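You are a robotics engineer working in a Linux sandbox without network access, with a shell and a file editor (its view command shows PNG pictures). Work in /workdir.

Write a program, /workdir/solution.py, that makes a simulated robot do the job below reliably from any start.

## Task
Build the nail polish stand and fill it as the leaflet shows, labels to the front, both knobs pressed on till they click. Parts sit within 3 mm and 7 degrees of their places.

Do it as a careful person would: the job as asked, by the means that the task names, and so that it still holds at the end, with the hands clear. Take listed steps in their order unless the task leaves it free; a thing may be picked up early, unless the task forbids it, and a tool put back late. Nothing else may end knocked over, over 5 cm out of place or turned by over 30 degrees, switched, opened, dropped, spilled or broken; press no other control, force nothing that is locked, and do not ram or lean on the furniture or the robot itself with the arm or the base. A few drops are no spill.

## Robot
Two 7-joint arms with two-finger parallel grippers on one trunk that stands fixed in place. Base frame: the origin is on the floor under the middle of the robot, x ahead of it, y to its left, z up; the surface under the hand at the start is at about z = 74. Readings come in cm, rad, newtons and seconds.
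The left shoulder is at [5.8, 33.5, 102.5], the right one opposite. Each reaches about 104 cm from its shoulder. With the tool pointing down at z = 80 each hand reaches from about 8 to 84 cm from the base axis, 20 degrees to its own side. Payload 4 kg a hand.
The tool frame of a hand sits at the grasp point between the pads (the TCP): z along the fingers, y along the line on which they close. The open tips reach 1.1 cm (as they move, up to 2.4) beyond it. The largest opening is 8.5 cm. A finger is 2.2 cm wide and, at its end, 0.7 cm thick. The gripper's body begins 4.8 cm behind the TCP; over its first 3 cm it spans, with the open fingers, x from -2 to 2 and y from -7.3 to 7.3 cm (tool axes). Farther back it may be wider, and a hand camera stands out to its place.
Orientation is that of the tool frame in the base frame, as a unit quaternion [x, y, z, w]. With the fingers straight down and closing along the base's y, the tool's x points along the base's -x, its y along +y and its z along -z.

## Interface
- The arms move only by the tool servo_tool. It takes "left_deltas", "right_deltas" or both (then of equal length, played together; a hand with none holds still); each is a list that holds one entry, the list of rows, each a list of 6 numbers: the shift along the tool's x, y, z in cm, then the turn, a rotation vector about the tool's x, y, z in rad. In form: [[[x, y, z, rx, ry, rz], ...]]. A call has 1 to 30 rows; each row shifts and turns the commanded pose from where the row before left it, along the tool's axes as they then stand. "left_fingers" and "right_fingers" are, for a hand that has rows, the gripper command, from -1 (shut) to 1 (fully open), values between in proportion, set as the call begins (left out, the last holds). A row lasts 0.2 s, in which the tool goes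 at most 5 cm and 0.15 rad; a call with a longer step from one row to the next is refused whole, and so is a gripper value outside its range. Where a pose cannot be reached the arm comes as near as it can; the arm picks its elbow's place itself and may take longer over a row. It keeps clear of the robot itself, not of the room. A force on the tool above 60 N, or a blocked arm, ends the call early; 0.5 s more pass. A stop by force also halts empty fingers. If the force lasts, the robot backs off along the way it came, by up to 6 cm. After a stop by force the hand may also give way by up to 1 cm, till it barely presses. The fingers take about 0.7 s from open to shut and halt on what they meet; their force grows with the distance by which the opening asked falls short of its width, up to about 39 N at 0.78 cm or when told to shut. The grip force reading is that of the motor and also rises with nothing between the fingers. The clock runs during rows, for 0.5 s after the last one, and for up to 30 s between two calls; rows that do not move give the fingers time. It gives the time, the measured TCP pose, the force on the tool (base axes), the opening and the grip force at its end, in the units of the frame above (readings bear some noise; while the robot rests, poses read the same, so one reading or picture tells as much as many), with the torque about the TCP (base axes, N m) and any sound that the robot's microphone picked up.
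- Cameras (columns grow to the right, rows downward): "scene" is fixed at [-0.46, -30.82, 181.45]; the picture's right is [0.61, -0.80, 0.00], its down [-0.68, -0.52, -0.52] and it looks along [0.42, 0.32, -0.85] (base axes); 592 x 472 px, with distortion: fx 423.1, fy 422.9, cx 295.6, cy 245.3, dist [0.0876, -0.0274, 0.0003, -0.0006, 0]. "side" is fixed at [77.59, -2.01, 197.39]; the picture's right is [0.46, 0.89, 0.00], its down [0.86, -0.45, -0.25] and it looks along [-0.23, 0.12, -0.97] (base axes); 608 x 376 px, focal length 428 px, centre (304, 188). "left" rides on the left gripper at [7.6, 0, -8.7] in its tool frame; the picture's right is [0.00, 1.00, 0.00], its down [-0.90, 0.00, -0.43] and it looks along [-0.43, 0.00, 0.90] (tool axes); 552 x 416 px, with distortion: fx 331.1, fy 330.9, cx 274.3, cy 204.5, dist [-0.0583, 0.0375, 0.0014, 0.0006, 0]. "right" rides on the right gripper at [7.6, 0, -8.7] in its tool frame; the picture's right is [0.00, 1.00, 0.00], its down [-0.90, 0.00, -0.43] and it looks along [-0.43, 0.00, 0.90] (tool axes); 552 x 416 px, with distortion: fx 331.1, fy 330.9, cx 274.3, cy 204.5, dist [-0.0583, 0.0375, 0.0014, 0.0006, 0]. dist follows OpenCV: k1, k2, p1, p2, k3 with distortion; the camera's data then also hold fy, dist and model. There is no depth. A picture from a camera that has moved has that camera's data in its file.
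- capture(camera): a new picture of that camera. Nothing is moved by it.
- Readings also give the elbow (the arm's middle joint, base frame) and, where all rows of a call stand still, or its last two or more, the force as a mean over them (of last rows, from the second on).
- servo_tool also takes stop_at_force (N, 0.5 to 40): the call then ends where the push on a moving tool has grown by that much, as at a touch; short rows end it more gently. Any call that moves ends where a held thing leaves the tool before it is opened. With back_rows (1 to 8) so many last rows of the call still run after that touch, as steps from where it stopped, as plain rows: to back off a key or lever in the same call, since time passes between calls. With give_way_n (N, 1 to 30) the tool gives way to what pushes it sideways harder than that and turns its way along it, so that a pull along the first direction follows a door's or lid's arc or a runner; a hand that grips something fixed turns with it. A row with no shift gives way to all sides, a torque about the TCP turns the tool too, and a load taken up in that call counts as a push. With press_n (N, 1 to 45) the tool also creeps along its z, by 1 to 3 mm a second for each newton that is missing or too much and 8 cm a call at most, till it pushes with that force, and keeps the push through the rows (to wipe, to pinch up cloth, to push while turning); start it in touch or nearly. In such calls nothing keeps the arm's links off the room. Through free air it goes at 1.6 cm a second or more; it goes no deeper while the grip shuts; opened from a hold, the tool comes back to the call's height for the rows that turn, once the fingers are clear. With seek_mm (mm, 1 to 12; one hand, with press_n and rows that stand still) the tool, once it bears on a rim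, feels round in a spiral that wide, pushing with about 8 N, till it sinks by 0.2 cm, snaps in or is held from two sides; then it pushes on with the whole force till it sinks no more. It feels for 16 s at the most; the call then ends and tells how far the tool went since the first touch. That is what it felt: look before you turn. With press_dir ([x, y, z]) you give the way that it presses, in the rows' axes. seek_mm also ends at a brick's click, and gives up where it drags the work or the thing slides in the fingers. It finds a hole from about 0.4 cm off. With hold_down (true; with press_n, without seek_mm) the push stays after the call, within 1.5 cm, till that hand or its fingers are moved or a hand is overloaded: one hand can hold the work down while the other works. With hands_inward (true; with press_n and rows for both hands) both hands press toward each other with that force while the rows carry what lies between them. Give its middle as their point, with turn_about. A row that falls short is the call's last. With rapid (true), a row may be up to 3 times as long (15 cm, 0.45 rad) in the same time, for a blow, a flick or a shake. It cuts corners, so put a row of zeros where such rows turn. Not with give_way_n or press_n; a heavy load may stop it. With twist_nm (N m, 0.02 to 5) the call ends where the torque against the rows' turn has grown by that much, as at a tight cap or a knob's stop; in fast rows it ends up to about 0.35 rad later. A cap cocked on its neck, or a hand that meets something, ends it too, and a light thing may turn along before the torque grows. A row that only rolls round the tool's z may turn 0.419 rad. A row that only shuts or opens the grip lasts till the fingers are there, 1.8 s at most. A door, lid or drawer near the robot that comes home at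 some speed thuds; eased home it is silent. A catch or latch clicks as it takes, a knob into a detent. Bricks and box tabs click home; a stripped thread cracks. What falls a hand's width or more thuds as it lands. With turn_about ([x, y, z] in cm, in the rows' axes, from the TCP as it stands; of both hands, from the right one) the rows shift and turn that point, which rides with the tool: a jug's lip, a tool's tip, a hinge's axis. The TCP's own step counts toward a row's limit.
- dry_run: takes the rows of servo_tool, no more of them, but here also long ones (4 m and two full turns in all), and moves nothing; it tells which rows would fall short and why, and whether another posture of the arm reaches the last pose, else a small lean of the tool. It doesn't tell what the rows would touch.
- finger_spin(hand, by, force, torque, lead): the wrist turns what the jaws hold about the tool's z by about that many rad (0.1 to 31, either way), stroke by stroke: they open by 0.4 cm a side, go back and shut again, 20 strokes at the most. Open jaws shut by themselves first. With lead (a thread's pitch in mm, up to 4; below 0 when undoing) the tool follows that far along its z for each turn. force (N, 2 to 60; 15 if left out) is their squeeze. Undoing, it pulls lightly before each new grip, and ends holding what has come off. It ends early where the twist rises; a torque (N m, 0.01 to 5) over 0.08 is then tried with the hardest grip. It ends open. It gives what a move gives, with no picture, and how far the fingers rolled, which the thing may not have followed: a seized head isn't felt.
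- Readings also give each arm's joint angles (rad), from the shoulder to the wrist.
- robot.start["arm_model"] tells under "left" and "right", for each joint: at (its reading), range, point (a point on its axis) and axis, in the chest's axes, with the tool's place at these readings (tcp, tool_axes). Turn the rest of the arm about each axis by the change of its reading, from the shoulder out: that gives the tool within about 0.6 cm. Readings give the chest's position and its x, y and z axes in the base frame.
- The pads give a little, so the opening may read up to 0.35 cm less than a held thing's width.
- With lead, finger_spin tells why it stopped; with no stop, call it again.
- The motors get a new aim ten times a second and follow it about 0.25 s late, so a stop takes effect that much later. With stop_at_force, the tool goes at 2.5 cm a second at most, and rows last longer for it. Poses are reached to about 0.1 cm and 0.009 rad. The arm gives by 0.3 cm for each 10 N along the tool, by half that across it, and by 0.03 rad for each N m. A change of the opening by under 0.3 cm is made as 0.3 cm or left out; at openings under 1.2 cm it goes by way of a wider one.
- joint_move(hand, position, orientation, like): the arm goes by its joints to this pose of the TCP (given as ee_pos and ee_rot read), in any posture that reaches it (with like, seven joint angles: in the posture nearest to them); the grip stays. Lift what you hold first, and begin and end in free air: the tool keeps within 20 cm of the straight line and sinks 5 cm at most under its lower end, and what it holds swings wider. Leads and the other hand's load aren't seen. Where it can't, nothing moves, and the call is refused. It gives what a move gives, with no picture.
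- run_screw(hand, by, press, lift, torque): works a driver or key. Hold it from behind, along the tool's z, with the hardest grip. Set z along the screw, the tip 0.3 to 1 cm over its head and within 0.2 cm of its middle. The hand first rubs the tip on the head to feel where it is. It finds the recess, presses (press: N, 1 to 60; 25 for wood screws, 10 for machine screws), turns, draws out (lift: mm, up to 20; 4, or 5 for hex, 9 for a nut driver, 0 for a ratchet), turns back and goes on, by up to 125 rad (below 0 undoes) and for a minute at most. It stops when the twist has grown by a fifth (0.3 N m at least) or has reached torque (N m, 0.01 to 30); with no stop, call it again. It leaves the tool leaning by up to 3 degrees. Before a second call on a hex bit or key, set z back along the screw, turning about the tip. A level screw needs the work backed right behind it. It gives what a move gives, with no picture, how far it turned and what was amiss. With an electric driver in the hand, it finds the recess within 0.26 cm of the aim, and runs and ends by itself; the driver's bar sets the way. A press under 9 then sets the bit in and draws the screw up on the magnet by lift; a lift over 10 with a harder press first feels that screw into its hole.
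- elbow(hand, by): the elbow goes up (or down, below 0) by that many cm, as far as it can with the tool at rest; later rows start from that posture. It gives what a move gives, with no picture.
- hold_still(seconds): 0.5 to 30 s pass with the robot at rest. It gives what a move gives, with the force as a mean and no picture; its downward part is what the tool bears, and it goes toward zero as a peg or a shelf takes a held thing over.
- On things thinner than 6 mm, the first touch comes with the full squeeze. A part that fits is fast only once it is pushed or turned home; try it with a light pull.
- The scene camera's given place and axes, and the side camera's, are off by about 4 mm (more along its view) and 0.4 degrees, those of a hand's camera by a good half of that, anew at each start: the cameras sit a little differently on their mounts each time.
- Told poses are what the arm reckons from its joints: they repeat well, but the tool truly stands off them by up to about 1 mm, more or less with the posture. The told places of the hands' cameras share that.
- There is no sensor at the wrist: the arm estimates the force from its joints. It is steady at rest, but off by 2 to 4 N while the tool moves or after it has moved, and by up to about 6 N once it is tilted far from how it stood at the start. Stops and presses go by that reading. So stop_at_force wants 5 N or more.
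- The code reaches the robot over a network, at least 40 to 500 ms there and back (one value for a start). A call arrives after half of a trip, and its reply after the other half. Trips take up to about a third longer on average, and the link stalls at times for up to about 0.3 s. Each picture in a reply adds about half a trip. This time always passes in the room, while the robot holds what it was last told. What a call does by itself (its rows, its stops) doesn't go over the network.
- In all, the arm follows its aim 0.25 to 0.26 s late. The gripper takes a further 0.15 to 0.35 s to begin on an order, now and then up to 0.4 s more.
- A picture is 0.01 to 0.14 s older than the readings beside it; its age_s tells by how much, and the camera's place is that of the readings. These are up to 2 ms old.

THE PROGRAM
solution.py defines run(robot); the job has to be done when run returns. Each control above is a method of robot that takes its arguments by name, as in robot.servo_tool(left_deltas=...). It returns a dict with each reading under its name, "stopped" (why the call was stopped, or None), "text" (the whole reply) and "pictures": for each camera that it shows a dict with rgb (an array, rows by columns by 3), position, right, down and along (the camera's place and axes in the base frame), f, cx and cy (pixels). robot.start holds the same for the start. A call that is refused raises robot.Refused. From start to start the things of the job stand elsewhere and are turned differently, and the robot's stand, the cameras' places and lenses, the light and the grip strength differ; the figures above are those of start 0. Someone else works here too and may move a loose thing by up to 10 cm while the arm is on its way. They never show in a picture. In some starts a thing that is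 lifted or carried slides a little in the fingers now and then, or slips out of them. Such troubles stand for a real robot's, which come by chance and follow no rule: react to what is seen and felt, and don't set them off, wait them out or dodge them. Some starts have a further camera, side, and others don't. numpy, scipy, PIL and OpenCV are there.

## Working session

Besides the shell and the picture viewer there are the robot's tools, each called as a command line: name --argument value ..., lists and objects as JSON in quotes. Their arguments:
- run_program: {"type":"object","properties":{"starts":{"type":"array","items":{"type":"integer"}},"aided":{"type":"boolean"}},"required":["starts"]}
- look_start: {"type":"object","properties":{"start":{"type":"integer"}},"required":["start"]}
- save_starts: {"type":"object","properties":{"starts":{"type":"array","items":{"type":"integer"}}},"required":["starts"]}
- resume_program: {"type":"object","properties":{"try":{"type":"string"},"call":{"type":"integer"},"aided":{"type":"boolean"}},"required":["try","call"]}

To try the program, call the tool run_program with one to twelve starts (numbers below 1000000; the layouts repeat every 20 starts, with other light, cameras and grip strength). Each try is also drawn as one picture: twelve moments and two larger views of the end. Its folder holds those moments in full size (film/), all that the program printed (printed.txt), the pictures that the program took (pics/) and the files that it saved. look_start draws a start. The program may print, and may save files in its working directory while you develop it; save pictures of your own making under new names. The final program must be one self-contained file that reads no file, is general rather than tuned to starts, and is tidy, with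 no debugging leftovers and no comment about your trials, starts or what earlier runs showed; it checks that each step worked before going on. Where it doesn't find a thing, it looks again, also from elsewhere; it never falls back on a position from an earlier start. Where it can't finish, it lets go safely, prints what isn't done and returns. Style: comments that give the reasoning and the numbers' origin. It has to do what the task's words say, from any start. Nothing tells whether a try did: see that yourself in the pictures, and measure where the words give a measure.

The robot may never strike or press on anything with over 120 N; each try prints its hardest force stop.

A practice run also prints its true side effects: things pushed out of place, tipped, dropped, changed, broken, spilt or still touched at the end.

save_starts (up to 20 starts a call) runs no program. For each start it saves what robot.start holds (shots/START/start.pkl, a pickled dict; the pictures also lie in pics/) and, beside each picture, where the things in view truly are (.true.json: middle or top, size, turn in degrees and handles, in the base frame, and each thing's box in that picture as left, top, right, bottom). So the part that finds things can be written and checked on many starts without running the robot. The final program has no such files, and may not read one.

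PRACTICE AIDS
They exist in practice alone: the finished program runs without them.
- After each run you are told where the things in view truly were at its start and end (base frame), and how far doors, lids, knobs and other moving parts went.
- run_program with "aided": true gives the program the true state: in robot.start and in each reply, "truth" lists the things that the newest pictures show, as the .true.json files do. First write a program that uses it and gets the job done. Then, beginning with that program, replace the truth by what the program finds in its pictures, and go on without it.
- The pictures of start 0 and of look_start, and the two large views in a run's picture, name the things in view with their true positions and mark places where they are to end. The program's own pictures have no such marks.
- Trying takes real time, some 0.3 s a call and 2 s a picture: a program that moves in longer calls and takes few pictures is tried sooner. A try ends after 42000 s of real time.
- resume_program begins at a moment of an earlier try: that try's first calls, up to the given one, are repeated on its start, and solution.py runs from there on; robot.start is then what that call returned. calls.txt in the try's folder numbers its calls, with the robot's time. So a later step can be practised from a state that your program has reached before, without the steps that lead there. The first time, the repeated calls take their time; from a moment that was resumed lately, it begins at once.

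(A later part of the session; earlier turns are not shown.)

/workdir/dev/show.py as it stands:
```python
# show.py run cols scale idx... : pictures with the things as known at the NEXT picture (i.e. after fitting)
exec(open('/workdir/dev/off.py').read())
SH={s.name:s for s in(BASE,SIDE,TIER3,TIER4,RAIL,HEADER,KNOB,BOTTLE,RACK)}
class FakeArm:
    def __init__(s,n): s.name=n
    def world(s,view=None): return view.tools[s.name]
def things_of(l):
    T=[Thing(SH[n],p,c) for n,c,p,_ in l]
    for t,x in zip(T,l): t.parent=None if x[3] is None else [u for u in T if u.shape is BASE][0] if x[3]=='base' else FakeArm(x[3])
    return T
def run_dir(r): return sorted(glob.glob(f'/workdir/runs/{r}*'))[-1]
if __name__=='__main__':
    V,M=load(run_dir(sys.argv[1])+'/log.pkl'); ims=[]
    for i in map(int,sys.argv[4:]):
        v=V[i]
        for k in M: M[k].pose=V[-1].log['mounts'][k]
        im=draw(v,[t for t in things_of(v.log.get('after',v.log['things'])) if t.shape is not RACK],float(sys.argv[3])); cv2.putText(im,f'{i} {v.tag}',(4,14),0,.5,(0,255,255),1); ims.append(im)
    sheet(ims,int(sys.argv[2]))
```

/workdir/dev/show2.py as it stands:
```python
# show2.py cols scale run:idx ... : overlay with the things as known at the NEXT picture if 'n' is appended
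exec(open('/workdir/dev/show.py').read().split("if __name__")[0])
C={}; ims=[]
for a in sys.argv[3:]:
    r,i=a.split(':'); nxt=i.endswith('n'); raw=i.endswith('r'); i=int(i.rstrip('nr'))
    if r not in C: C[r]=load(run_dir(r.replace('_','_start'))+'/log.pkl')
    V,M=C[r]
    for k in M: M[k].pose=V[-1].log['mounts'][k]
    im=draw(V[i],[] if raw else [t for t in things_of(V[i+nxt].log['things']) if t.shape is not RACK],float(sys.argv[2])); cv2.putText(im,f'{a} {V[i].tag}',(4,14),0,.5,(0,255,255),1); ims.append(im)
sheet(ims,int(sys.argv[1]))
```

```bash
cd /workdir && cat src/40_kit.py
```

```text
# ---------------------------------------------------------------- the leaflet

# Seen from the front, from left to right; the bottom row first.
ROWS = (("red", "orange", "yellow"), ("green", "blue", "purple", "pink"), ("brown", "grey", "black"))


class Seat:
    """A part's place in the stand; depth is how far above it the part first meets its bearers."""

    def __init__(self, shape, place, depth, bearers=(), colour=None):
        self.shape, self.depth, self.bearers, self.colour = shape, depth, bearers, colour
        self.pose = shift(place) @ shift(0, 0, BASE.high[2] - TONGUE)
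        self.thing = None
        # Two points of the part that have to meet their counterparts.
        half = {SIDE: (0, 5.0), BOTTLE: (1.0, 1.0), KNOB: (0, 0)}.get(shape, (SIDE_X, 0))
        self.joints = np.outer((1, -1), (*half, 0))

    def __str__(self):
        return str(Thing(self.shape, self.pose, self.colour))

    def actual(self):
        """The place as the bearers really stand, which have some play in their own joints."""
        if not self.bearers:
            return self.pose
        a, b = [apply(s.thing.pose @ inv(s.pose), point) - point for s, point in
                zip((self.bearers[0], self.bearers[-1]), apply(self.pose, self.joints + self.depth * Z))]
        twist = np.cross(self.joints[0], a - b)[2] / (2 * norm(self.joints[0]) ** 2 + 1e-9)
        return shift((a + b) / 2 * (1, 1, 0)) @ self.pose @ turn(twist * Z)


def leaflet():
    """The seats in the leaflet's order."""
    sides = [Seat(SIDE, (x, 0, 0), TONGUE) for x in (SIDE_X, -SIDE_X)]
    tiers = [Seat(shape, (0, y, z), PEG_HEIGHT, sides) for shape, y, z in zip((TIER3, TIER4, TIER3), STEP_Y, STEP_Z)]
    rail = Seat(RAIL, (0, RAIL_Y, NOTCH_FLOOR - 2.5), NOTCH_LIP - NOTCH_FLOOR + 2.5, sides)
    bottles = [Seat(BOTTLE, (x, STEP_Y[i], STEP_Z[i] + WELL_FLOOR), TIER3.high[2] - WELL_FLOOR, [tiers[i]], colour)
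               for i in (2, 1, 0) for x, colour in zip(well_places(len(ROWS[i])), ROWS[i])]
    header = Seat(HEADER, (0, DOWEL_Y, POST_TOP), DOWEL_TOP - POST_TOP, sides)
    top = POST_TOP + HEADER.high[2]
    knobs = [Seat(KNOB, (side.pose[0, 3], DOWEL_Y, top), DOWEL_TOP - top, [side]) for side in sides]
    return [*sides, *tiers, rail, *bottles, header, *knobs]


# ---------------------------------------------------------------- grasps

Grasp = collections.namedtuple("Grasp", "width pose cost")      # pose: the tool's, in the part's frame


def pads(width):
    """Where the pads bear on a thing of that width, in the tool frame."""
    return shift(0, 0, tip_reach(width) - 0.6)


def from_above(width, point, heading, lean, cost=0.0):
    """A grasp in which the fingers' lowest corner is level with the point."""
    corner = 1.1 * abs(np.sin(lean * DEG)) + 0.6 * np.cos(lean * DEG)
    return Grasp(width, tool_pose(point + corner * Z, heading * DEG, lean * DEG) @ inv(pads(width)), cost + abs(lean) / 30)


def grasps(shape):
    """The ways to hold a part that is the right way up; leaning the hand adds to the reach."""
    product = itertools.product
    if shape is SIDE:       # by the top step, over its centre of mass, the camera over the steps
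        return [from_above(BOARD, (0, y, 7.3), 90, lean, 2.6 - y) for y, lean in [*product([2.6], range(10, 60, 10)), (1.4, 0)]]
    if shape is BOTTLE:     # by the cap, the camera facing the label
        return [from_above(1.5, (0, 0, 4.4), 90 + a, lean, abs(a) / 30)
                for a, lean in product((7.5, -7.5, 22.5, -22.5), (0, 10, 20, 30, -10, -20))]
    if shape is KNOB:
        return [from_above(2.2, (0, 0, 0.25), a, lean) for a, lean in product(range(0, 360, 30), (0, 15))]
    # Long parts are held a little off their middle, so that the camera sees one of their joints.
    width, z = 2 * shape.high[1], max(0.2, shape.high[2] - 2.2)
    return [from_above(width, (-way * x, 0, z), 90 - 90 * way, lean, abs(x - 1.5) / 5)
            for way, x, lean in product((1, -1), (1.5, 0, 3, -1.5, -3), (0, 15, -15, 25, -25))]


def pinches(shape):
    """Where a part can be pinched however it lies: (point, the fingers' line, width, cost)."""
    if shape is BOTTLE:
        return ([((0, 0, z), line, 2.6, abs(z - 2.2)) for z in (1.4, 2.2, 2.8) for line in (X, Y)]
                + [((0, 0, z), apply(turn(a * DEG * Z), X), 1.45, z - 3) for z in (5.4, 6.4) for a in range(0, 180, 15)]
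                + [(BOTTLE.middle, Z, BOTTLE.high[2], 4)])
    if shape is KNOB:
        return [((0, 0, z), line, 2.2, z + cost) for z in (1.0, 1.35) for line, cost in ((X, 0), (Y, 1), (Z, 3))]
    if shape is SIDE:       # the farther from its centre of mass, the more it sags
        return [((0, y, z), line, width, np.hypot(y - 2.6, z - 6) / 3) for y, z, line, width in
                ((7.1, 12.2, Y, 3.6), (DOWEL_Y, 15, Y, 2.07), (STEP_Y[0], 3.05, Z, 3.9),
                 (2.6, 7.9, X, BOARD), (7.2, 6, X, BOARD), (2.6, 1.7, X, BOARD))]
    return [(shape.middle + x * X, line, (shape.high - shape.low) @ line, abs(x) / 3)
            for x in span(7.5, 1.5) for line in (Y, Z)]


def hand_meets(boxes, tool, opening, margin):
    """Whether the hand touches one of the boxes; its pose is given in their frame."""
    return within(apply(tool, hand_points(opening)), boxes, margin).any()


def rests_on(shape, grasp, up):
    """Whether a part can be set on the table with that side up by a hand that holds it so."""
    tool = grasp.pose
    if shape is SIDE and abs(up[0]) + abs(tool[0, 1]) < 0.9:    # on edge, it has to be held by its faces to be plumb
        return False
    return (abs(tool[:3, 1] @ up) < 0.15 and tool[:3, 2] @ up < -np.cos(62 * DEG)
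            and (apply(tool, hand_points(grasp.width)) @ up).min() > (shape.skin @ up).min() + 0.05)


def same_looks(shape):
    """The turns about the upright that leave a part looking the same."""
    return [turn(a * DEG * Z) for a in range(0, 360, {SIDE: 360, BOTTLE: 360, KNOB: 90}.get(shape, 180))]


def label_evidence(views, bottle, known):
    """Above 0 where the pictures show a label on the bottle's front, below 0 where they show none.

    The label, 1.15 to 2.9 cm up, is compared with the polish over and under it, which has the
    same light, in the channel where the polish is darkest. Print and blur leave at least three
    tenths of the contrast between white and polish; gloss on a bare face gives two at the most.
    """
    channel = np.argmin(COLOURS[bottle.colour])
    full = np.log(COLOURS["white"][channel] / COLOURS[bottle.colour][channel])
    points, evidence = grid(span(0.6, 0.15), [-1.3], (0.65, 3.22, 1.5, 1.75, 2.0, 2.25, 2.5)), 0.0
    for view in views:
        eye = apply(inv(bottle.world(view)), view.camera()[:3, 3]) - (0, -1.3, 2.0)
        pixels_per_cm = view.focal[0] * -eye[1] / norm(eye) ** 2
        colours = view.colours(apply(bottle.world(view), points), known)
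        if pixels_per_cm > 2 and len(colours) == len(points):
            rows = colours[:, channel].reshape(-1, 7).mean(0) + 1
            contrast = np.log(rows[2:].mean() / rows[:2].mean()) / full
            evidence += (pixels_per_cm - 1.5) * np.clip(contrast / 0.22 - 1, -1, 1)
    return evidence


def likeness(view, bottle, known):
    """How well light and dark on a bottle that faces the camera agree with its white cap and label."""
    eye = apply(inv(bottle.world(view)), view.camera()[:3, 3])
    axis = grid(span(0.3, 0.3), [0], np.arange(1.6, 7.3, 0.2))
    points = np.vstack([grid(np.linspace(-1.1, 1.1, 9), [-1.3], np.arange(0.35, 3.4, 0.2)),
                        axis[~rays_hit(axis, eye, box(1.3, (-1.35, -1.25), (0, 3.7))[None], 0)]])
    white = rays_hit(points, eye, np.array([box(0.92, (-1.32, -1.28), (1.26, 2.92)), box(0.65, 0.65, (4.12, 7.6))]), 0)
    channel, others = np.argmin(COLOURS[bottle.colour]), [t for t in known if t is not bottle]
    light, dark = [np.log(view.colours(apply(bottle.world(view), points[part]), others)[:, channel] + 10)
                   for part in (white, ~white)]
    if min(len(light), len(dark)) < 5:
        return 0.0
    return np.corrcoef(np.r_[light, dark], np.repeat((1, 0), (len(light), len(dark))))[0, 1]
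```

```bash
cd /workdir && for d in runs/02[2-7]_start*; do echo "-- $d"; grep -A30 "== knob" $d/notes.txt | grep -E "^(grip|SEEN|press|lowered)" | cut -c1-140; done 2>/dev/null | head -190
```

```text
-- runs/022_start56
-- runs/023_start56
-- runs/024_start81
-- runs/024_start82
-- runs/025_start89
-- runs/025_start92
-- runs/026_start83
-- runs/026_start90
grip 2.17 26.8 [-0.014 -0.010  0.014 -0.143 -0.206  0.035]
lowered [-0.007  0.077  0.073 -0.007  0.077  0.073] [-0.500 -0.200  3.500]
SEEN 0 [-0.008  0.089  0.109 -0.008  0.089  0.109]
press 15 snap [-0.4, -0.5, 14.5] [-0.43, -0.77, 13.21] [ 0.000  0.000 -0.170] 1741.5
grip 2.17 26.3 [ 0.078  0.017  0.024 -0.244 -0.140  0.082]
-- runs/027_start112
grip 2.17 25.9 [ 0.074 -0.015  0.007  0.103  0.132 -0.167]
lowered [ 0.003  0.039 -0.019  0.003  0.039 -0.019] [2.000 0.400 2.600]
SEEN 0 [ 0.003  0.017 -0.032  0.003  0.017 -0.032]
press 15  [0.9, 0.3, 15.4] [1.08, 0.2, 12.61] [-0.020 -0.030 -0.160] 838.5
press 25  [1.0, 1.5, 26.2] [1.23, 0.71, 23.02] [ 0.000 -0.050 -0.190] 840.8
press 35  [1.1, 1.7, 34.8] [1.14, 1.65, 33.71] [-0.010 -0.020 -0.010] 843.0
press 45 snap [2.1, 2.5, 45.0] [2.09, 2.44, 43.95] [-0.040 -0.060 -0.020] 845.3
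grip 2.13 25.7 [-0.015  0.006  0.008  0.161  0.007 -0.151]
lowered [-0.060  0.030  0.175 -0.060  0.030  0.175] [-1.800 -0.300  5.100]
SEEN 0 [-0.031  0.059  0.167 -0.031  0.059  0.167]
press 15  [-2.7, 0.1, 15.3] [-3.16, 0.19, 13.5] [ 0.120  0.020 -0.170] 891.9
press 25 snap [-3.7, -2.8, 26.2] [-3.4, -2.21, 23.64] [-0.020 -0.020 -0.160] 894.1
-- runs/027_start88
grip 2.16 44.7 [ 0.007 -0.026 -0.062  0.097 -0.075  0.016]
lowered [-0.021  0.025  0.071 -0.021  0.025  0.071] [ 1.100 -0.200  5.100]
SEEN 0 [-0.160 -0.086  0.193 -0.160 -0.086  0.193]
press 15 snap [-2.4, 0.5, 15.0] [-1.93, 0.85, 11.85] [-0.010 -0.120 -0.120] 878.8
grip 2.2 44.5 [ 0.048  0.040  0.019 -0.212 -0.002 -0.053]
lowered [0.044 0.005 0.090 0.044 0.005 0.090] [0.800 1.700 1.800]
SEEN 0 [ 0.041 -0.001  0.098  0.041 -0.001  0.098]
press 15 snap [0.5, 0.6, 16.2] [0.17, 0.64, 12.56] [ 0.020 -0.090 -0.130] 927.2
-- runs/027_start91
grip 2.16 40.7 [ 0.027 -0.036 -0.005 -0.037 -0.021 -0.436]
lowered [-0.022  0.029  0.038 -0.022  0.029  0.038] [-0.700  0.300  1.400]
SEEN 0 [-0.036 -0.042  0.029 -0.036 -0.042  0.029]
press 15  [-1.7, -0.3, 15.2] [-1.75, -0.19, 12.62] [ 0.040  0.090 -0.050] 798.4
press 25 snap [-1.5, -0.9, 24.9] [-1.6, -0.5, 21.8] [ 0.040  0.110 -0.350] 800.6
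grip 2.2 41.3 [-0.014 -0.013 -0.045  0.134  0.121  0.045]
lowered [0.084 0.045 0.093 0.084 0.045 0.093] [-0.300  0.700  2.500]
SEEN 0 [0.033 0.016 0.108 0.033 0.016 0.108]
press 15 snap [-2.7, 2.9, 14.8] [-2.23, 3.07, 12.3] [ 0.030 -0.050 -0.140] 841.2
-- runs/027_start93
grip 0.0 23.9 [ 0.006 -0.007  0.027  0.034  0.009 -0.170]
grip 2.2 30.6 [-0.032  0.019  0.066  0.132 -0.116 -0.197]
lowered [ 0.039  0.013 -0.082  0.039  0.013 -0.082] [ 0.200  3.000 -1.600]
SEEN 0 [-0.017  0.030  0.052 -0.017  0.030  0.052]
press 15 snap [-2.7, -0.1, 14.8] [-2.23, 0.07, 12.08] [ 0.070  0.110 -0.240] 921.1
grip 2.12 31.1 [ 0.027 -0.022 -0.106 -0.201 -0.144  0.114]
lowered [-0.042 -0.005  0.063 -0.042 -0.005  0.063] [-0.900  0.000  2.100]
SEEN 0 [ 0.019 -0.038  0.050  0.019 -0.038  0.050]
press 15  [-2.6, 0.6, 14.3] [-2.5, 0.38, 12.82] [ 0.050  0.130 -0.060] 956.6
press 25  [-1.3, 0.2, 25.0] [-1.13, -0.38, 21.47] [ 0.090  0.120 -0.470] 958.9
press 35  [-1.9, -1.3, 35.4] [-1.56, -1.09, 33.2] [ 0.040  0.040 -0.020] 961.1
press 45  [-2.9, -3.2, 45.3] [-2.83, -2.99, 43.15] [ 0.060  0.100 -0.030] 963.3
grip 2.16 30.5 [ 0.006 -0.037 -0.070  0.107  0.179  0.048]
lowered [-0.005 -0.006  0.055 -0.005 -0.006  0.055] [-0.300 -1.100  3.300]
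SEEN 0 [-0.033 -0.027  0.084 -0.033 -0.027  0.084]
press 15  [-1.6, -2.1, 14.4] [-1.58, -1.89, 12.89] [ 0.080 -0.100 -0.030] 1104.0
press 25  [-0.1, -1.3, 25.0] [-0.68, -1.64, 21.72] [ 0.100 -0.120 -0.440] 1106.2
press 35  [-1.2, -1.2, 35.1] [-1.38, -1.04, 33.0] [ 0.210 -0.040 -0.060] 1108.5
press 45  [-0.8, -1.2, 44.5] [-1.23, -0.97, 43.03] [ 0.060 -0.060 -0.020] 1110.7
grip 2.2 31.1 [-0.045  0.029 -0.038  0.204 -0.146  0.245]
lowered [ 0.017 -0.026  0.059  0.017 -0.026  0.059] [-2.400 -1.200  0.400]
SEEN 0 [ 0.005 -0.048  0.128  0.005 -0.048  0.128]
press 15  [-2.2, -0.3, 13.4] [-2.64, -1.24, 10.97] [ 0.160  0.100 -0.460] 1241.8
press 25  [-3.7, -1.1, 25.1] [-3.5, -0.73, 22.54] [ 0.070  0.100 -0.010] 1244.0
press 35  [-4.6, -1.5, 35.4] [-4.39, -1.36, 33.37] [ 0.030  0.050 -0.010] 1246.2
press 45  [-5.6, -1.1, 44.7] [-5.42, -1.15, 43.16] [ 0.000  0.050 -0.010] 1248.5
-- runs/027_start96
grip 2.21 23.2 [ 0.070  0.020  0.016 -0.160 -0.191  0.048]
lowered [0.008 0.036 0.137 0.008 0.036 0.137] [ 1.000 -0.500  3.500]
SEEN 0 [0.007 0.047 0.140 0.007 0.047 0.140]
press 15  [-0.2, -0.7, 13.7] [-0.25, -0.3, 11.83] [ 0.050 -0.080 -0.360] 1215.0
press 25  [-0.7, -0.3, 24.1] [-1.0, 0.34, 23.51] [ 0.050 -0.020  0.000] 1217.4
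press 35  [-1.6, 1.0, 34.9] [-1.54, 0.87, 33.57] [ 0.070 -0.070 -0.010] 1219.7
press 45  [-2.3, 2.0, 45.6] [-2.4, 1.97, 43.94] [ 0.040 -0.080  0.000] 1222.1
grip 2.16 23.5 [ 0.021 -0.045  0.068 -0.046 -0.148  0.091]
lowered [ 0.008  0.026 -0.007  0.008  0.026 -0.007] [-0.300 -1.200  4.100]
SEEN 0 [-0.022  0.095  0.165 -0.022  0.095  0.165]
press 15  [-1.2, -3.5, 13.8] [-0.75, -4.03, 11.9] [ 0.050  0.030 -0.370] 1361.8
press 25  [-1.9, -5.0, 25.8] [-1.82, -4.93, 23.77] [ 0.140 -0.010  0.000] 1364.2
press 35  [-2.5, -6.0, 35.2] [-2.48, -6.33, 34.09] [0.020 0.010 0.000] 1366.6
press 45  [-3.5, -8.2, 44.8] [-3.39, -7.52, 43.71] [ 0.120 -0.010 -0.010] 1369.0
grip 2.16 23.5 [-0.012  0.039 -0.063 -0.036  0.019 -0.060]
lowered [-0.027 -0.003  0.052 -0.027 -0.003  0.052] [-0.200  0.700  2.500]
SEEN 0 [-0.025 -0.037  0.055 -0.025 -0.037  0.055]
press 15  [-0.9, -2.1, 13.7] [-0.68, -2.25, 11.49] [ 0.060  0.050 -0.490] 1507.1
press 25  [-1.7, -4.8, 25.1] [-1.67, -4.51, 23.58] [ 0.040  0.000 -0.010] 1509.4
press 35  [-2.2, -5.5, 34.7] [-2.46, -5.52, 33.78] [ 0.010 -0.010 -0.010] 1511.8
press 45  [-3.5, -7.3, 45.6] [-3.38, -7.09, 44.01] [ 0.080 -0.010 -0.010] 1514.2
-- runs/027_start99
grip 2.2 43.9 [ 0.035  0.084 -0.020  0.080  0.043 -0.097]
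lowered [-0.056 -0.042  0.093 -0.056 -0.042  0.093] [-1.700  0.000  1.900]
SEEN 0 [-0.118 -0.098  0.159 -0.118 -0.098  0.159]
press 15  [0.0, -1.7, 15.5] [-0.54, -0.65, 13.43] [ 0.080  0.010 -0.050] 1413.1
press 25 snap [-3.4, -2.6, 24.7] [-3.03, -2.4, 22.32] [ 0.130 -0.020 -0.390] 1415.6
grip 2.16 44.0 [ 0.013  0.060 -0.059  0.147 -0.297  0.107]
lowered [-0.030  0.035  0.206 -0.030  0.035  0.206] [ 0.000 -2.000  2.800]
SEEN 0 [0.110 0.102 0.204 0.110 0.102 0.204]
press 15  [-0.5, -1.2, 14.3] [-0.62, -1.55, 12.62] [ 0.070  0.010 -0.040] 1461.5
press 25  [-0.8, -0.3, 23.9] [-0.98, -1.06, 20.85] [ 0.140  0.030 -0.380] 1464.1
press 35 snap [-2.5, -2.8, 35.5] [-2.26, -2.37, 33.13] [ 0.060 -0.030 -0.080] 1466.7
```

```bash
cd /workdir && cat src/10_geom.py
```

```text
"""Builds the nail polish stand and fills it as the leaflet shows.

Lengths are in cm, angles in rad, poses are 4 x 4 matrices in the base frame.
"""
import collections
import contextlib
import functools
import itertools

import cv2
import numpy as np
from scipy import fft, linalg, ndimage
from scipy.optimize import linear_sum_assignment
from scipy.spatial import Delaunay
from scipy.spatial.transform import Rotation

DEG = np.pi / 180
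X, Y, Z = np.eye(3)
TABLE = 74.0


# ---------------------------------------------------------------- poses

def shift(*by):
    pose = np.eye(4)
    pose[:3, 3] = np.ravel(by)
    return pose


def turn(vector):
    pose = np.eye(4)
    pose[:3, :3] = cv2.Rodrigues(np.asarray(vector, float))[0]
    return pose


def inv(pose):
    out = np.eye(4)
    out[:3, :3] = pose[:3, :3].T
    out[:3, 3] = -pose[:3, 3] @ pose[:3, :3]
    return out


def apply(pose, points):
    return np.asarray(points, float) @ pose[:3, :3].T + pose[:3, 3]


def pose_of(place, axes):
    return shift(place) @ linalg.block_diag(axes, 1)


def step_pose(step):
    """The pose for a shift and a rotation vector, as in a servo row."""
    return shift(step[:3]) @ turn(step[3:])


def step_between(a, b):
    """The shift and rotation vector, in a's axes, that lead from a to b."""
    d = inv(a) @ b
    return np.r_[d[:3, 3], Rotation.from_matrix(d[:3, :3]).as_rotvec()]


def lever(arm):
    """Turns a small shift and turn of one point into that of a point that lies arm farther."""
    return np.block([[np.eye(3), np.cross(np.eye(3), arm).T], [np.zeros((3, 3)), np.eye(3)]])


def wrap(angle, period=2 * np.pi):
    return (angle + period / 2) % period - period / 2


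def yaw_of(pose):
    return np.arctan2(pose[1, 0], pose[0, 0])


def norm(vectors):
    return np.linalg.norm(vectors, axis=-1)


def unit(vectors):
    return vectors / (norm(vectors)[..., None] + 1e-12)


def grid(*axes):
    return np.stack(np.meshgrid(*axes, indexing="ij"), -1).reshape(-1, len(axes))


def span(half, step):
    """Values from about -half to half, zero among them."""
    n = int(round(half / step))
    return np.arange(-n, n + 1) * step


# ---------------------------------------------------------------- shapes

def box(x, y, z):
    """A box as [low corner, high corner]; a single number is a half width."""
    return np.array([(-a, a) if np.isscalar(a) else sorted(a) for a in (x, y, z)], float).T


def around(middle, width):
    return middle - width / 2, middle + width / 2


def lathe(profile, x=0.0, y=0.0):
    """The corner points of a convex body turned from (radius, height) pairs."""
    a = np.arange(32) * np.pi / 16
    return np.vstack([np.c_[x + r * np.cos(a), y + r * np.sin(a), np.full(32, z)]
                      for r, z in profile])


def ring(radius, z, slope, x=0.0):
    """A level circle as pieces (middle, run, normal); slope is that of the surface that bears it."""
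    out = lathe([(1, 0)])[::2]
    return np.c_[radius * out + (x, 0, z), radius * np.cross(Z, out) * np.pi / 8,
                 out * np.sin(slope * DEG) + Z * np.cos(slope * DEG)]


def skin(boxes, gap=0.8):
    """Points on the boxes' faces, at most gap apart."""
    points = []
    for low, high in boxes:
        p = grid(*[np.linspace(a, b, int(np.ceil((b - a) / gap)) + 1) for a, b in zip(low, high)])
        points.append(p[((p == low) | (p == high)).any(1)])
    return np.vstack(points)


def within(points, boxes, margin):
    """Which points lie in one of the boxes, these being widened by the margin."""
    return ((points > boxes[:, 0, None] - margin) & (points < boxes[:, 1, None] + margin)).all(-1).any(0)


class Shape:
    """A rigid part: blocks less cuts, with convex round bodies and marks on its surface."""

    EDGE_GAP = 0.25

    def __init__(self, name, blocks=(), cuts=(), rounds=(), marks=()):
        self.name, self.rounds, self.marks = name, rounds, np.reshape(marks, (-1, 9))
        self.boxes, edges = [], [np.empty((0, 6))]
        if blocks:
            planes = [np.unique(np.array([*blocks, *cuts])[:, :, k].round(4)) for k in range(3)]
            middles = grid(*[(p[1:] + p[:-1]) / 2 for p in planes])
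            solid = np.zeros(len(middles), bool)
            for group, filled in (blocks, True), (cuts, False):
                for low, high in group:
                    solid[((middles > low) & (middles < high)).all(1)] = filled
            solid = solid.reshape([len(p) - 1 for p in planes])
            edges += self._edges(solid, planes)
            self.boxes = self._merge(solid, planes)
        self.edges = np.vstack(edges)
        self.flat_boxes = np.reshape(self.boxes, (-1, 2, 3))
        self.boxes = np.array(self.boxes + [[r.min(0), r.max(0)] for r in rounds])
        self.skin = skin(self.boxes)
        self.low, self.high = self.skin.min(0), self.skin.max(0)
        self.middle = (self.low + self.high) / 2
        self.radius = norm(self.high - self.middle)
        self.levers = np.sqrt(self.radius ** 2 - (self.high - self.middle) ** 2)    # from each axis to the corners

    def turned(self, vector):
        return shift(self.middle) @ turn(vector) @ shift(-self.middle)

    def _edges(self, solid, planes):
        """Short pieces (middle, run) of the outer edges: where one of four cells is solid."""
        pieces = []
        for k in range(3):
            i, j = [a for a in range(3) if a != k]
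            s = np.pad(solid.transpose(i, j, k), 1).astype(int)
            outer = (s[1:, 1:] + s[:-1, 1:] + s[1:, :-1] + s[:-1, :-1] == 1).astype(int)
            change = np.diff(outer, axis=2)
            for (a, b, first), (_, _, last) in zip(np.argwhere(change > 0), np.argwhere(change < 0)):
                # Corners are rounded off by blur, so the last millimetre is left out.
                low, high = planes[k][first] + 0.1, planes[k][last] - 0.1
                n = max(1, int(round((high - low) / self.EDGE_GAP)))
                piece = np.zeros((n, 6))
                piece[:, i], piece[:, j], piece[:, 3 + k] = planes[i][a], planes[j][b], (high - low) / n
                piece[:, k] = low + (np.arange(n) + 0.5) * (high - low) / n
                pieces.append(piece)
        return pieces

    @staticmethod
    def _merge(solid, planes):
        """A few large boxes that cover the solid cells."""
        boxes, left = [], solid.copy()
        while left.any():
            low = np.argwhere(left)[0]
            high = low + 1
            for k in range(3):
                while high[k] < solid.shape[k]:
                    wider = high + np.eye(3, dtype=int)[k]
                    if not solid[tuple(map(slice, low, wider))].all():
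                        break
                    high = wider
            left[tuple(map(slice, low, high))] = False
            boxes.append([[planes[k][end[k]] for k in range(3)] for end in (low, high)])
        return boxes


# The kit, measured in close pictures of the hand cameras. In every part's frame x runs
# across the stand, y toward its back and z up from the part's underside. Boards are 0.9
# thick, and every slot and hole is 0.06 wider than what goes into it.
BOARD = 0.9
PLAY = 0.06
SIDE_X = 9.5                    # the sides' middle planes
HALF_LENGTH = 11.3              # of tiers, rail and header
PITCH = 4.6                     # of the wells and of the steps
STEP_Y = (-6.2, -1.6, 3.0)      # the steps' middles, front to back
STEP_Z = (3.3, 6.3, 9.3)
PEG_HEIGHT = 1.7                # each step has a peg for its tier
TONGUE = 1.1                    # under a side, for the base's slot
RAIL_Y, NOTCH_FLOOR, NOTCH_LIP = 6.35, 11.15, 13.3
DOWEL_Y, POST_TOP, DOWEL_TOP = 7.865, 17.15, 21.45
WELL, WELL_FLOOR = 2.76, 0.5
ENDS = (-SIDE_X, SIDE_X)


def well_places(count):
    return (np.arange(count) - (count - 1) / 2) * PITCH


def tier_shape(name, wells):
    return Shape(name, [box(HALF_LENGTH, 2.2, (0, 1.4))],
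                 [box(around(x, BOARD + PLAY), 0.9 + PLAY / 2, (0, 1.4)) for x in ENDS]
                 + [box(around(x, WELL), WELL / 2, (WELL_FLOOR, 1.4)) for x in well_places(wells)])


def side_shape():
    t = BOARD / 2
    blocks = [box(t, 5.0, (0, TONGUE)), box(t, (5.3, 8.9), (TONGUE, NOTCH_LIP)),
              box(t, (RAIL_Y, 8.9), (TONGUE, POST_TOP))]
    for y, z in zip(STEP_Y, STEP_Z):
        blocks += [box(t, around(y, PITCH), (TONGUE, z)), box(t, around(y, 1.8), (z, z + PEG_HEIGHT))]
    notch = box(t, around(RAIL_Y, BOARD + PLAY), (NOTCH_FLOOR, POST_TOP))
    dowel = lathe([(0.35, POST_TOP), (0.35, DOWEL_TOP - 0.1), (0.29, DOWEL_TOP)], 0, DOWEL_Y)
    return Shape("side", blocks, [notch], [dowel])


def bottle_shape():
    corner = lathe([(0.3 * np.cos(a), 0.3 * np.sin(a)) for a in span(90, 30) * DEG])[::2]
    body = np.vstack([corner + c for c in grid((-0.99, 0.99), (-0.99, 0.99), (0.3, 3.3))])
    cap = lathe([(0.76, 4.12), (0.66, 7.44), (0.5, 7.6)])
    label = ([(x, -1.3, z, 0.2, 0, 0, *-Y) for x, z in grid(span(0.8, 0.2), (1.26, 2.92))]
             + [(x, -1.3, z, 0, 0, 0.2, *-Y) for x, z in grid((-0.92, 0.92), 2.09 + span(0.6, 0.2))])
    return Shape("bottle", rounds=[body, cap], marks=label)


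BASE = Shape("base", [box(11.8, 9.5, (0, 1.2))],
             [box(around(x, BOARD + PLAY), 5.0 + PLAY / 2, (0, 1.2)) for x in ENDS])
SIDE = side_shape()
TIER3 = tier_shape("three-well tier", 3)
TIER4 = tier_shape("four-well tier", 4)
PLANK = tier_shape("tier", 0)       # what both kinds have in common
RAIL = Shape("back rail", [box(HALF_LENGTH, BOARD / 2, (0, 5.0))],
             [box(around(x, BOARD + PLAY), BOARD / 2, (0, 2.5)) for x in ENDS])
HEADER = Shape("header", [box(HALF_LENGTH, 0.8, (0, 3.4))],
               marks=[ring(0.38, z, slope, x) for x in ENDS for z, slope in ((0, 180), (3.4, 0))])
KNOB = Shape("knob", rounds=[lathe([(0.66, 0), (1.085, 0.52), (1.085, 1.43), (0.8, 1.94), (0.0, 2.14)])],
             marks=[ring(0.8, 1.94, 30), ring(1.085, 1.43, 80), ring(0.66, 0, 180), ring(0.38, 0, 180)])
BOTTLE = bottle_shape()
RACK = Shape("rack", [box(7.4, 6.5, (0, 1.75))])


def tip_reach(opening):
    """How far the tips lie beyond the TCP: they swing on 5.7 cm links, 1.1 when open."""
    return np.sqrt(5.7 ** 2 - (opening / 2 - 0.55) ** 2) - 3.28


def finger_boxes(opening):
    """Tip, pad, knuckle and the slanting links of both fingers, in the tool frame."""
    y, tip = opening / 2, tip_reach(opening)
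    elbow = 6.4 + 0.22 * y
    one = [box(1.1, (y, y + 0.7), (tip - 0.7, tip)),
           box(1.1, (y, y + 1.3), (tip - 3.7, tip - 0.7)),
           box(1.9, (y, y + 1.6), (tip - 4.1, tip - 3.5))]
    for i in range(4):
        one.append(box(2.0, (y * (1 - i / 4), y + 3.0 + (elbow - y - 3.0) * (i + 1) / 4),
                       (tip - 5.1 - i, tip - 4.1 - i)))
    return np.concatenate([one, np.sort(np.array(one) * (1, -1, 1), axis=1)])


# The rest of the hand, as the other hand's camera shows it: body, flange and wrist, the
# hand camera with its stalk, a box opposite to it, and the wrist's own camera housing.
PALM = np.array([box(2.0, 7.3, (-10.0, -4.8)), box(3.8, 3.8, (-24.0, -10.0)),
                 box((6.3, 10.2), 1.6, (-11.4, -8.0)), box((3.8, 7.5), 0.6, (-12.6, -10.0)),
                 box((-5.8, -2.8), 2.0, (-11.9, -7.9)), box((3.8, 8.4), 4.7, (-17.2, -13.5))])


class Thing:
    """A part in the room. Its pose is relative to its parent: the base, a hand or nothing."""

    def __init__(self, shape, pose, colour=None):
        self.shape, self.pose, self.colour = shape, pose, colour
        self.parent = None
        self.marked = shape is not BOTTLE       # whether its marks are known to be where its shape has them
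        self.labels = np.zeros(4)               # of a bottle: the evidence for a label on each face

    def __str__(self):
        return f"{self.colour} {self.shape.name}" if self.colour else self.shape.name

    def world(self, view=None):
        """The pose in the base frame; of a held thing, as of the view's picture."""
        return self.pose if self.parent is None else self.parent.world(view) @ self.pose

    def points(self):
        return apply(self.world(), self.shape.skin)

    def middle(self):
        return apply(self.world(), self.shape.middle)
```

```bash
cd /workdir && python3 dev/show2.py 2 1.5 027_96:133n 027_96:134n 027_93:130n 027_93:131n
```

```text
(no output)
```

View /workdir/tmp/a.png

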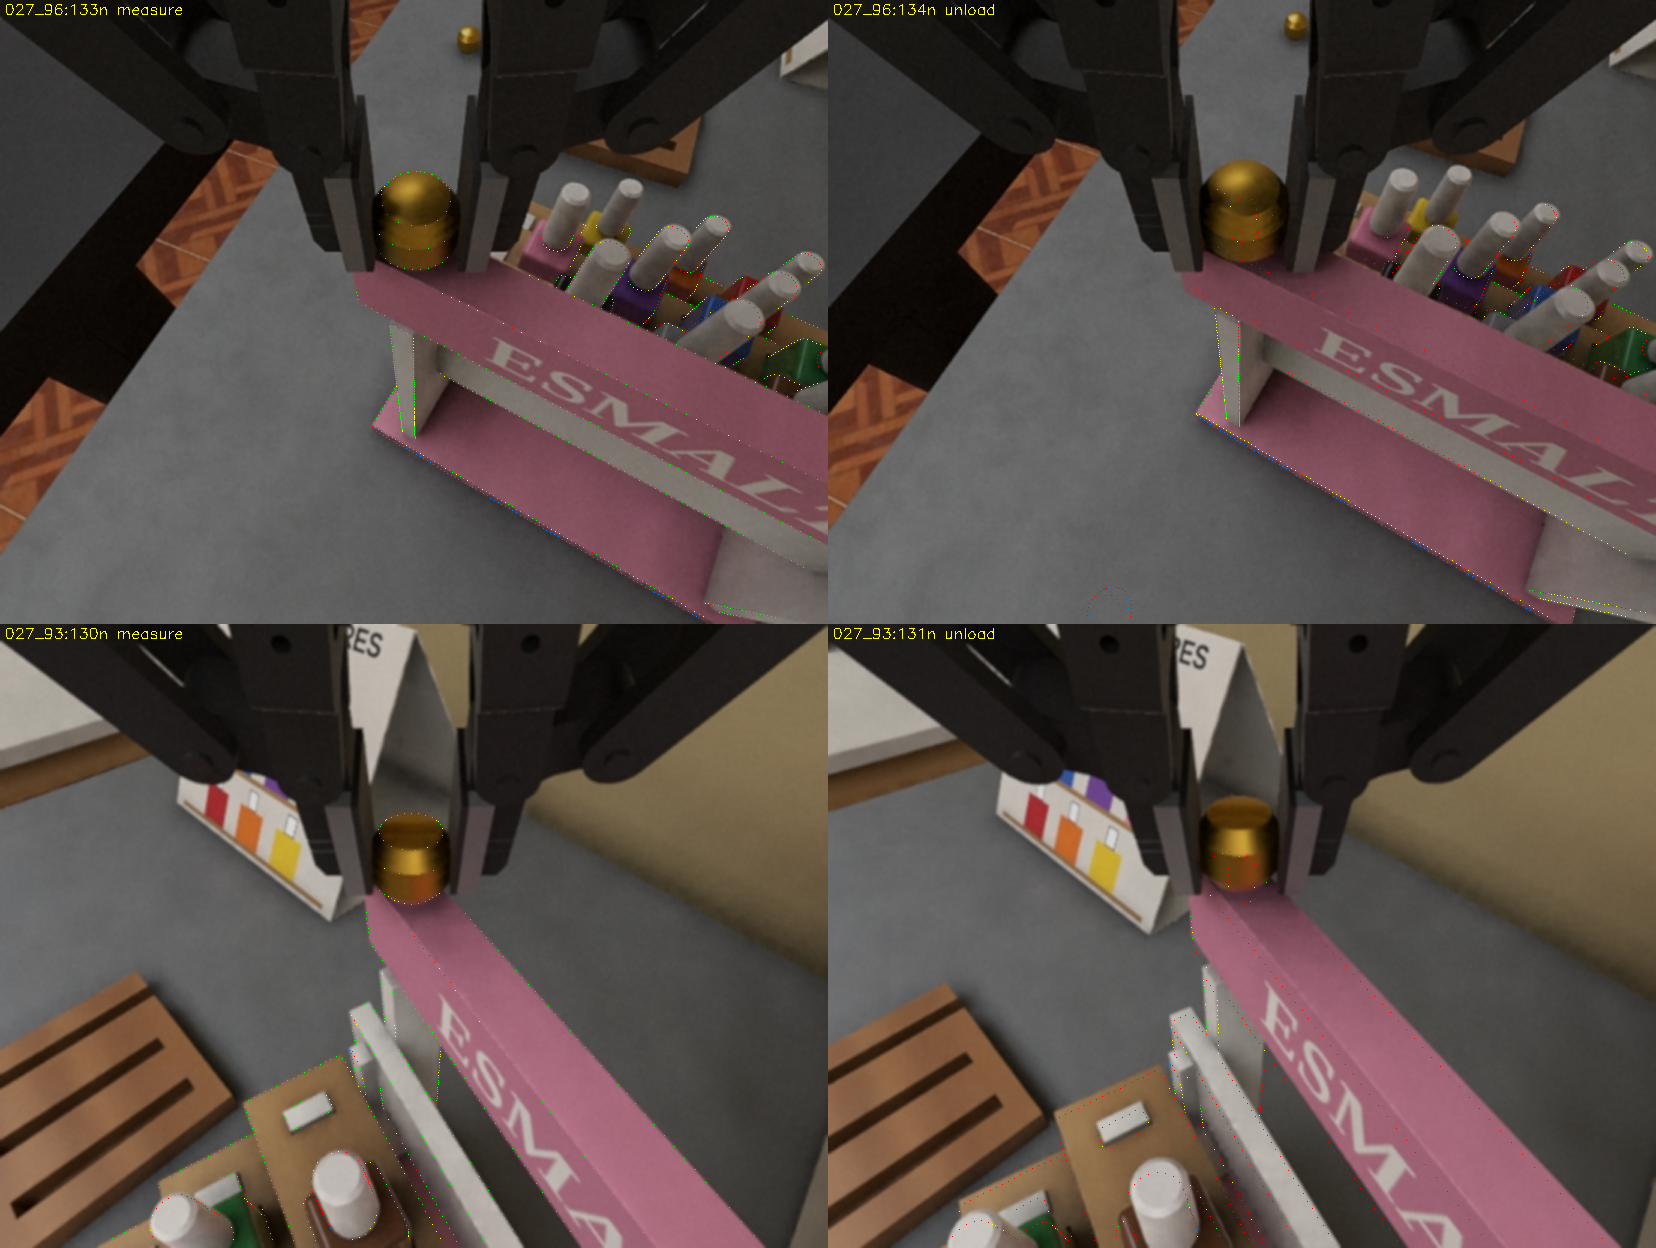

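```bash
cd /workdir && grep -n "== black" -A26 runs/027_start99/notes.txt | cut -c1-200 | head -40; grep -n "== black" -A46 runs/027_start112/notes.txt | cut -c1-200 | head -60; grep -n "== black" -A26 runs/027_start93/notes.txt | cut -c1-200 | head -30; python3 dev/show2.py 3 1.1 027_99:56n 027_99:57n 027_99:58n 027_112:56n 027_112:57n 027_112:60n
```

```text
204:== black bottle
205-  pic 54 right fetch
206-pre right 0.94 [-0.003  0.017 -0.013  0.001 -0.030  1.890] grasp [-0.000  0.000 -1.000] 3.3
207-faces black [ 4.418 -1.982  0.000 -4.318]
208-grip 1.43 44.3 [ 0.009 -0.029 -0.040  0.094  0.141  0.318]
209-  pic 55 right seize
210-closed 0.89
211-  pic 56 right measure
212-  load 0.4 [-0.157 -0.003 -0.001 -0.385  4.336  4.427] 0.01
213-  loose 0.0 0.51 [ 0.145  0.059  2.779 -0.541 -1.788  8.204]
214-SLID
215-  stand 0.96 [-0.029  0.006  0.009 -0.020] lean [ 0.104 -0.239]
216-    align 0 0.039
217-lowered [ 0.061  0.065 -0.024  0.062  0.065 -0.040] [-0.100 -3.600  0.400]
218-  pic 57 right measure
219-  load 0.8 [ 0.006 -0.021 -0.019 -0.420 -0.040  4.322] 0.83
220-  loose 0.67 0.69 [ 0.116 -0.035 -0.177 -0.480 -0.524  3.442]
221-  stand 0.96 [-0.004 -0.007 -0.023  0.003] lean [ 0.097 -0.281]
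222-SEEN 0 [ 0.073  0.027 -0.018  0.031  0.070 -0.001]
223-  pic 58 right insert
224-  stand 0.97 [ 0.029 -0.006 -0.005 -0.022] lean [ 0.098 -0.286]
225-  in place black bottle 0.71 0.2
226-PLACED black bottle 586.6
227-== green bottle
228-  pic 59 right fetch
229-pre right 0.92 [-0.038  0.013 -0.005  0.057 -0.067 -0.646] grasp [-0.023 -0.172 -0.985] 3.3
230-faces green [ 2.964 -2.352 -2.160  0.000]
--
436:== black bottle
437-RELAY black bottle right 1.45 3.25 [-0.027  0.000  7.640] [-0.049  0.625 -0.779]
438-  pic 114 right relay
439-  there 0.85
440-grip 1.41 43.4 [-0.026 -0.032  0.023  0.297 -0.134 -0.145]
441-  pic 115 right seize
442-closed 0.91
443-DOWN black bottle [ 56.000 -18.000  77.800] [0.000 0.000 1.000]
444-AROUND black bottle [ 56.000 -18.000  77.800]
445-  pic 116 right look_around
446-  pic 117 right look_around
447-  pic 118 right look_around
203:== black bottle
204-  pic 54 right fetch
205-pre right 0.92 [-0.040  0.016 -0.018 -0.022 -0.039 -0.024] grasp [-0.045 -0.339 -0.940] 3.3
206-faces black [-1.488  0.000 -1.972  0.000]
207-  pic 55 right fetch
208-pre right 0.95 [-0.037 -0.017 -0.015 -0.079  0.011  0.289] grasp [-0.045 -0.339 -0.940] 3.3
209-faces black [ 1.717 -1.972  0.000 -1.488]
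210-grip 1.44 25.9 [-0.001  0.022 -0.014 -0.049 -0.159  0.118]
211-  pic 56 right seize
212-closed 0.72
213-  pic 57 right measure
214-  load 0.73 [-0.051  0.001 -0.017 -0.164 -1.096 -0.030] 0.49
215-  loose 0.36 0.43 [ 0.106  0.022 -0.251  0.412 -1.528  0.447]
216-SLID
217-  stand 0.97 [ 0.008 -0.005 -0.024  0.004] lean [ 0.210 -0.155]
218-    align 3 0.03
219-  ! 451.1 servo stopped in row 7 (right hand): the force on the tool changed by as much as was asked; the commanded pose now lies on the row's line, as far along as the tool got 
220-lowered [-0.074 -0.002  0.420 -0.067 -0.008  0.436] [ 0.500 -0.600 -0.800]
221-  pic 58 right measure
222-  load 0.87 [ 0.049  0.020  0.016  0.542 -1.255 -0.474] 0.79
223-  stand 0.97 [-0.010 -0.011 -0.023  0.017] lean [ 0.331 -0.224]
224-SEEN 0 [-0.056  0.082  0.460 -0.030  0.056  0.419]
225-  pic 59 right measure
226-  load 0.87 [ 0.023  0.046 -0.007  0.025 -0.616  0.339] 0.57
227-  stand 0.96 [-0.006  0.016  0.020  0.032] lean [ 0.353 -0.296]
228-    align 1 0.043
229-  ! 459.8 servo stopped in row 7 (right hand): the force on the tool changed by as much as was asked; the commanded pose now lies on the row's line, as far along as the tool got 
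230-lowered [ 0.027 -0.058  0.441  0.037 -0.068  0.429] [-0.400 -0.400  0.700]
231-  pic 60 right measure
232-  load 0.72 [ 0.065 -0.028  0.014 -0.561 -2.079 -2.018] 0.74
233-  loose 0.53 0.67 [ 0.044  0.039 -0.037  0.024 -1.715 -0.220]
234-SLID
235-  stand 0.96 [ 0.001  0.011 -0.020 -0.010] lean [ 0.345 -0.322]
236-SEEN 1 [0.044 0.045 0.548 0.055 0.037 0.450]
237-  pic 61 right measure
238-  load 0.78 [-0.026  0.032 -0.011  0.277  0.734  0.659] 0.72
239-  loose 0.56 0.58 [-0.660 -0.019  1.000 -0.046  1.717 -0.779]
240-  stand 0.97 [-0.007  0.026  0.006 -0.009] lean [ 0.367 -0.375]
241-    align 1 0.028
242-  ! 469.4 servo stopped in row 7 (right hand): the force on the tool changed by as much as was asked; the commanded pose now lies on the row's line, as far along as the tool got 
243-lowered [-0.002 -0.060  0.491  0.008 -0.070  0.490] [-0.900  0.500  1.000]
244-  pic 62 right measure
245-  load 0.58 [ 0.023  0.030  0.004 -0.518 -3.819 -1.965] 0.37
246-  loose 0.21 0.69 [-0.688 -0.005  1.090  0.054  2.031  2.440]
247-SLID
248-  stand 0.97 [-0.006 -0.039  0.018  0.007] lean [ 0.411 -0.381]
249-SEEN 2 [ 0.099  0.017 -0.812  0.047  0.071 -0.778]
206:== black bottle
207-  pic 55 right fetch
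208-pre right 0.95 [-0.054 -0.009 -0.010 -0.040 -0.018  0.269] grasp [-0.045 -0.339 -0.940] 3.3
209-faces black [ 0.919  0.000 -2.603  0.000]
210-grip 1.44 30.9 [ 0.038  0.051 -0.023 -0.118  0.164  0.059]
211-  pic 56 right seize
212-closed 0.74
213-  pic 57 right measure
214-  load 0.83 [-0.019 -0.008  0.001 -0.386 -1.164 -1.971] 0.63
215-  loose 0.52 0.71 [-0.556  0.055  0.807  0.002  1.517  1.911]
216-SLID
217-  stand 0.94 [-0.011  0.036 -0.008 -0.014] lean [0.116 0.089]
218-    align 1 0.01
219-lowered [ 0.013  0.001 -0.002  0.006  0.009 -0.002] [-1.400 -1.300 -1.100]
220-  pic 58 right measure
221-  load 0.9 [ 0.009  0.001  0.007 -0.045  0.123 -2.364] 0.85
222-  stand 0.95 [-0.003 -0.021 -0.015 -0.008] lean [ 0.150 -0.060]
223-SEEN 0 [ 0.062 -0.125 -0.016  0.007 -0.068  0.020]
224-  pic 59 right insert
225-  stand 0.91 [0.007 0.007 0.005 0.041] lean [0.042 0.080]
226-  in place black bottle 0.96 0.04
227-PLACED black bottle 452.1
228-== green bottle
229-  pic 60 right fetch
230-pre right 0.95 [-0.029 -0.082 -0.009  0.070 -0.022  1.968] grasp [-0.000  0.000 -1.000] 3.3
231-faces green [ 4.368 -1.066  0.000 -6.201]
232-grip 1.44 30.9 [-0.083 -0.037  0.032 -0.005 -0.272  0.051]
```

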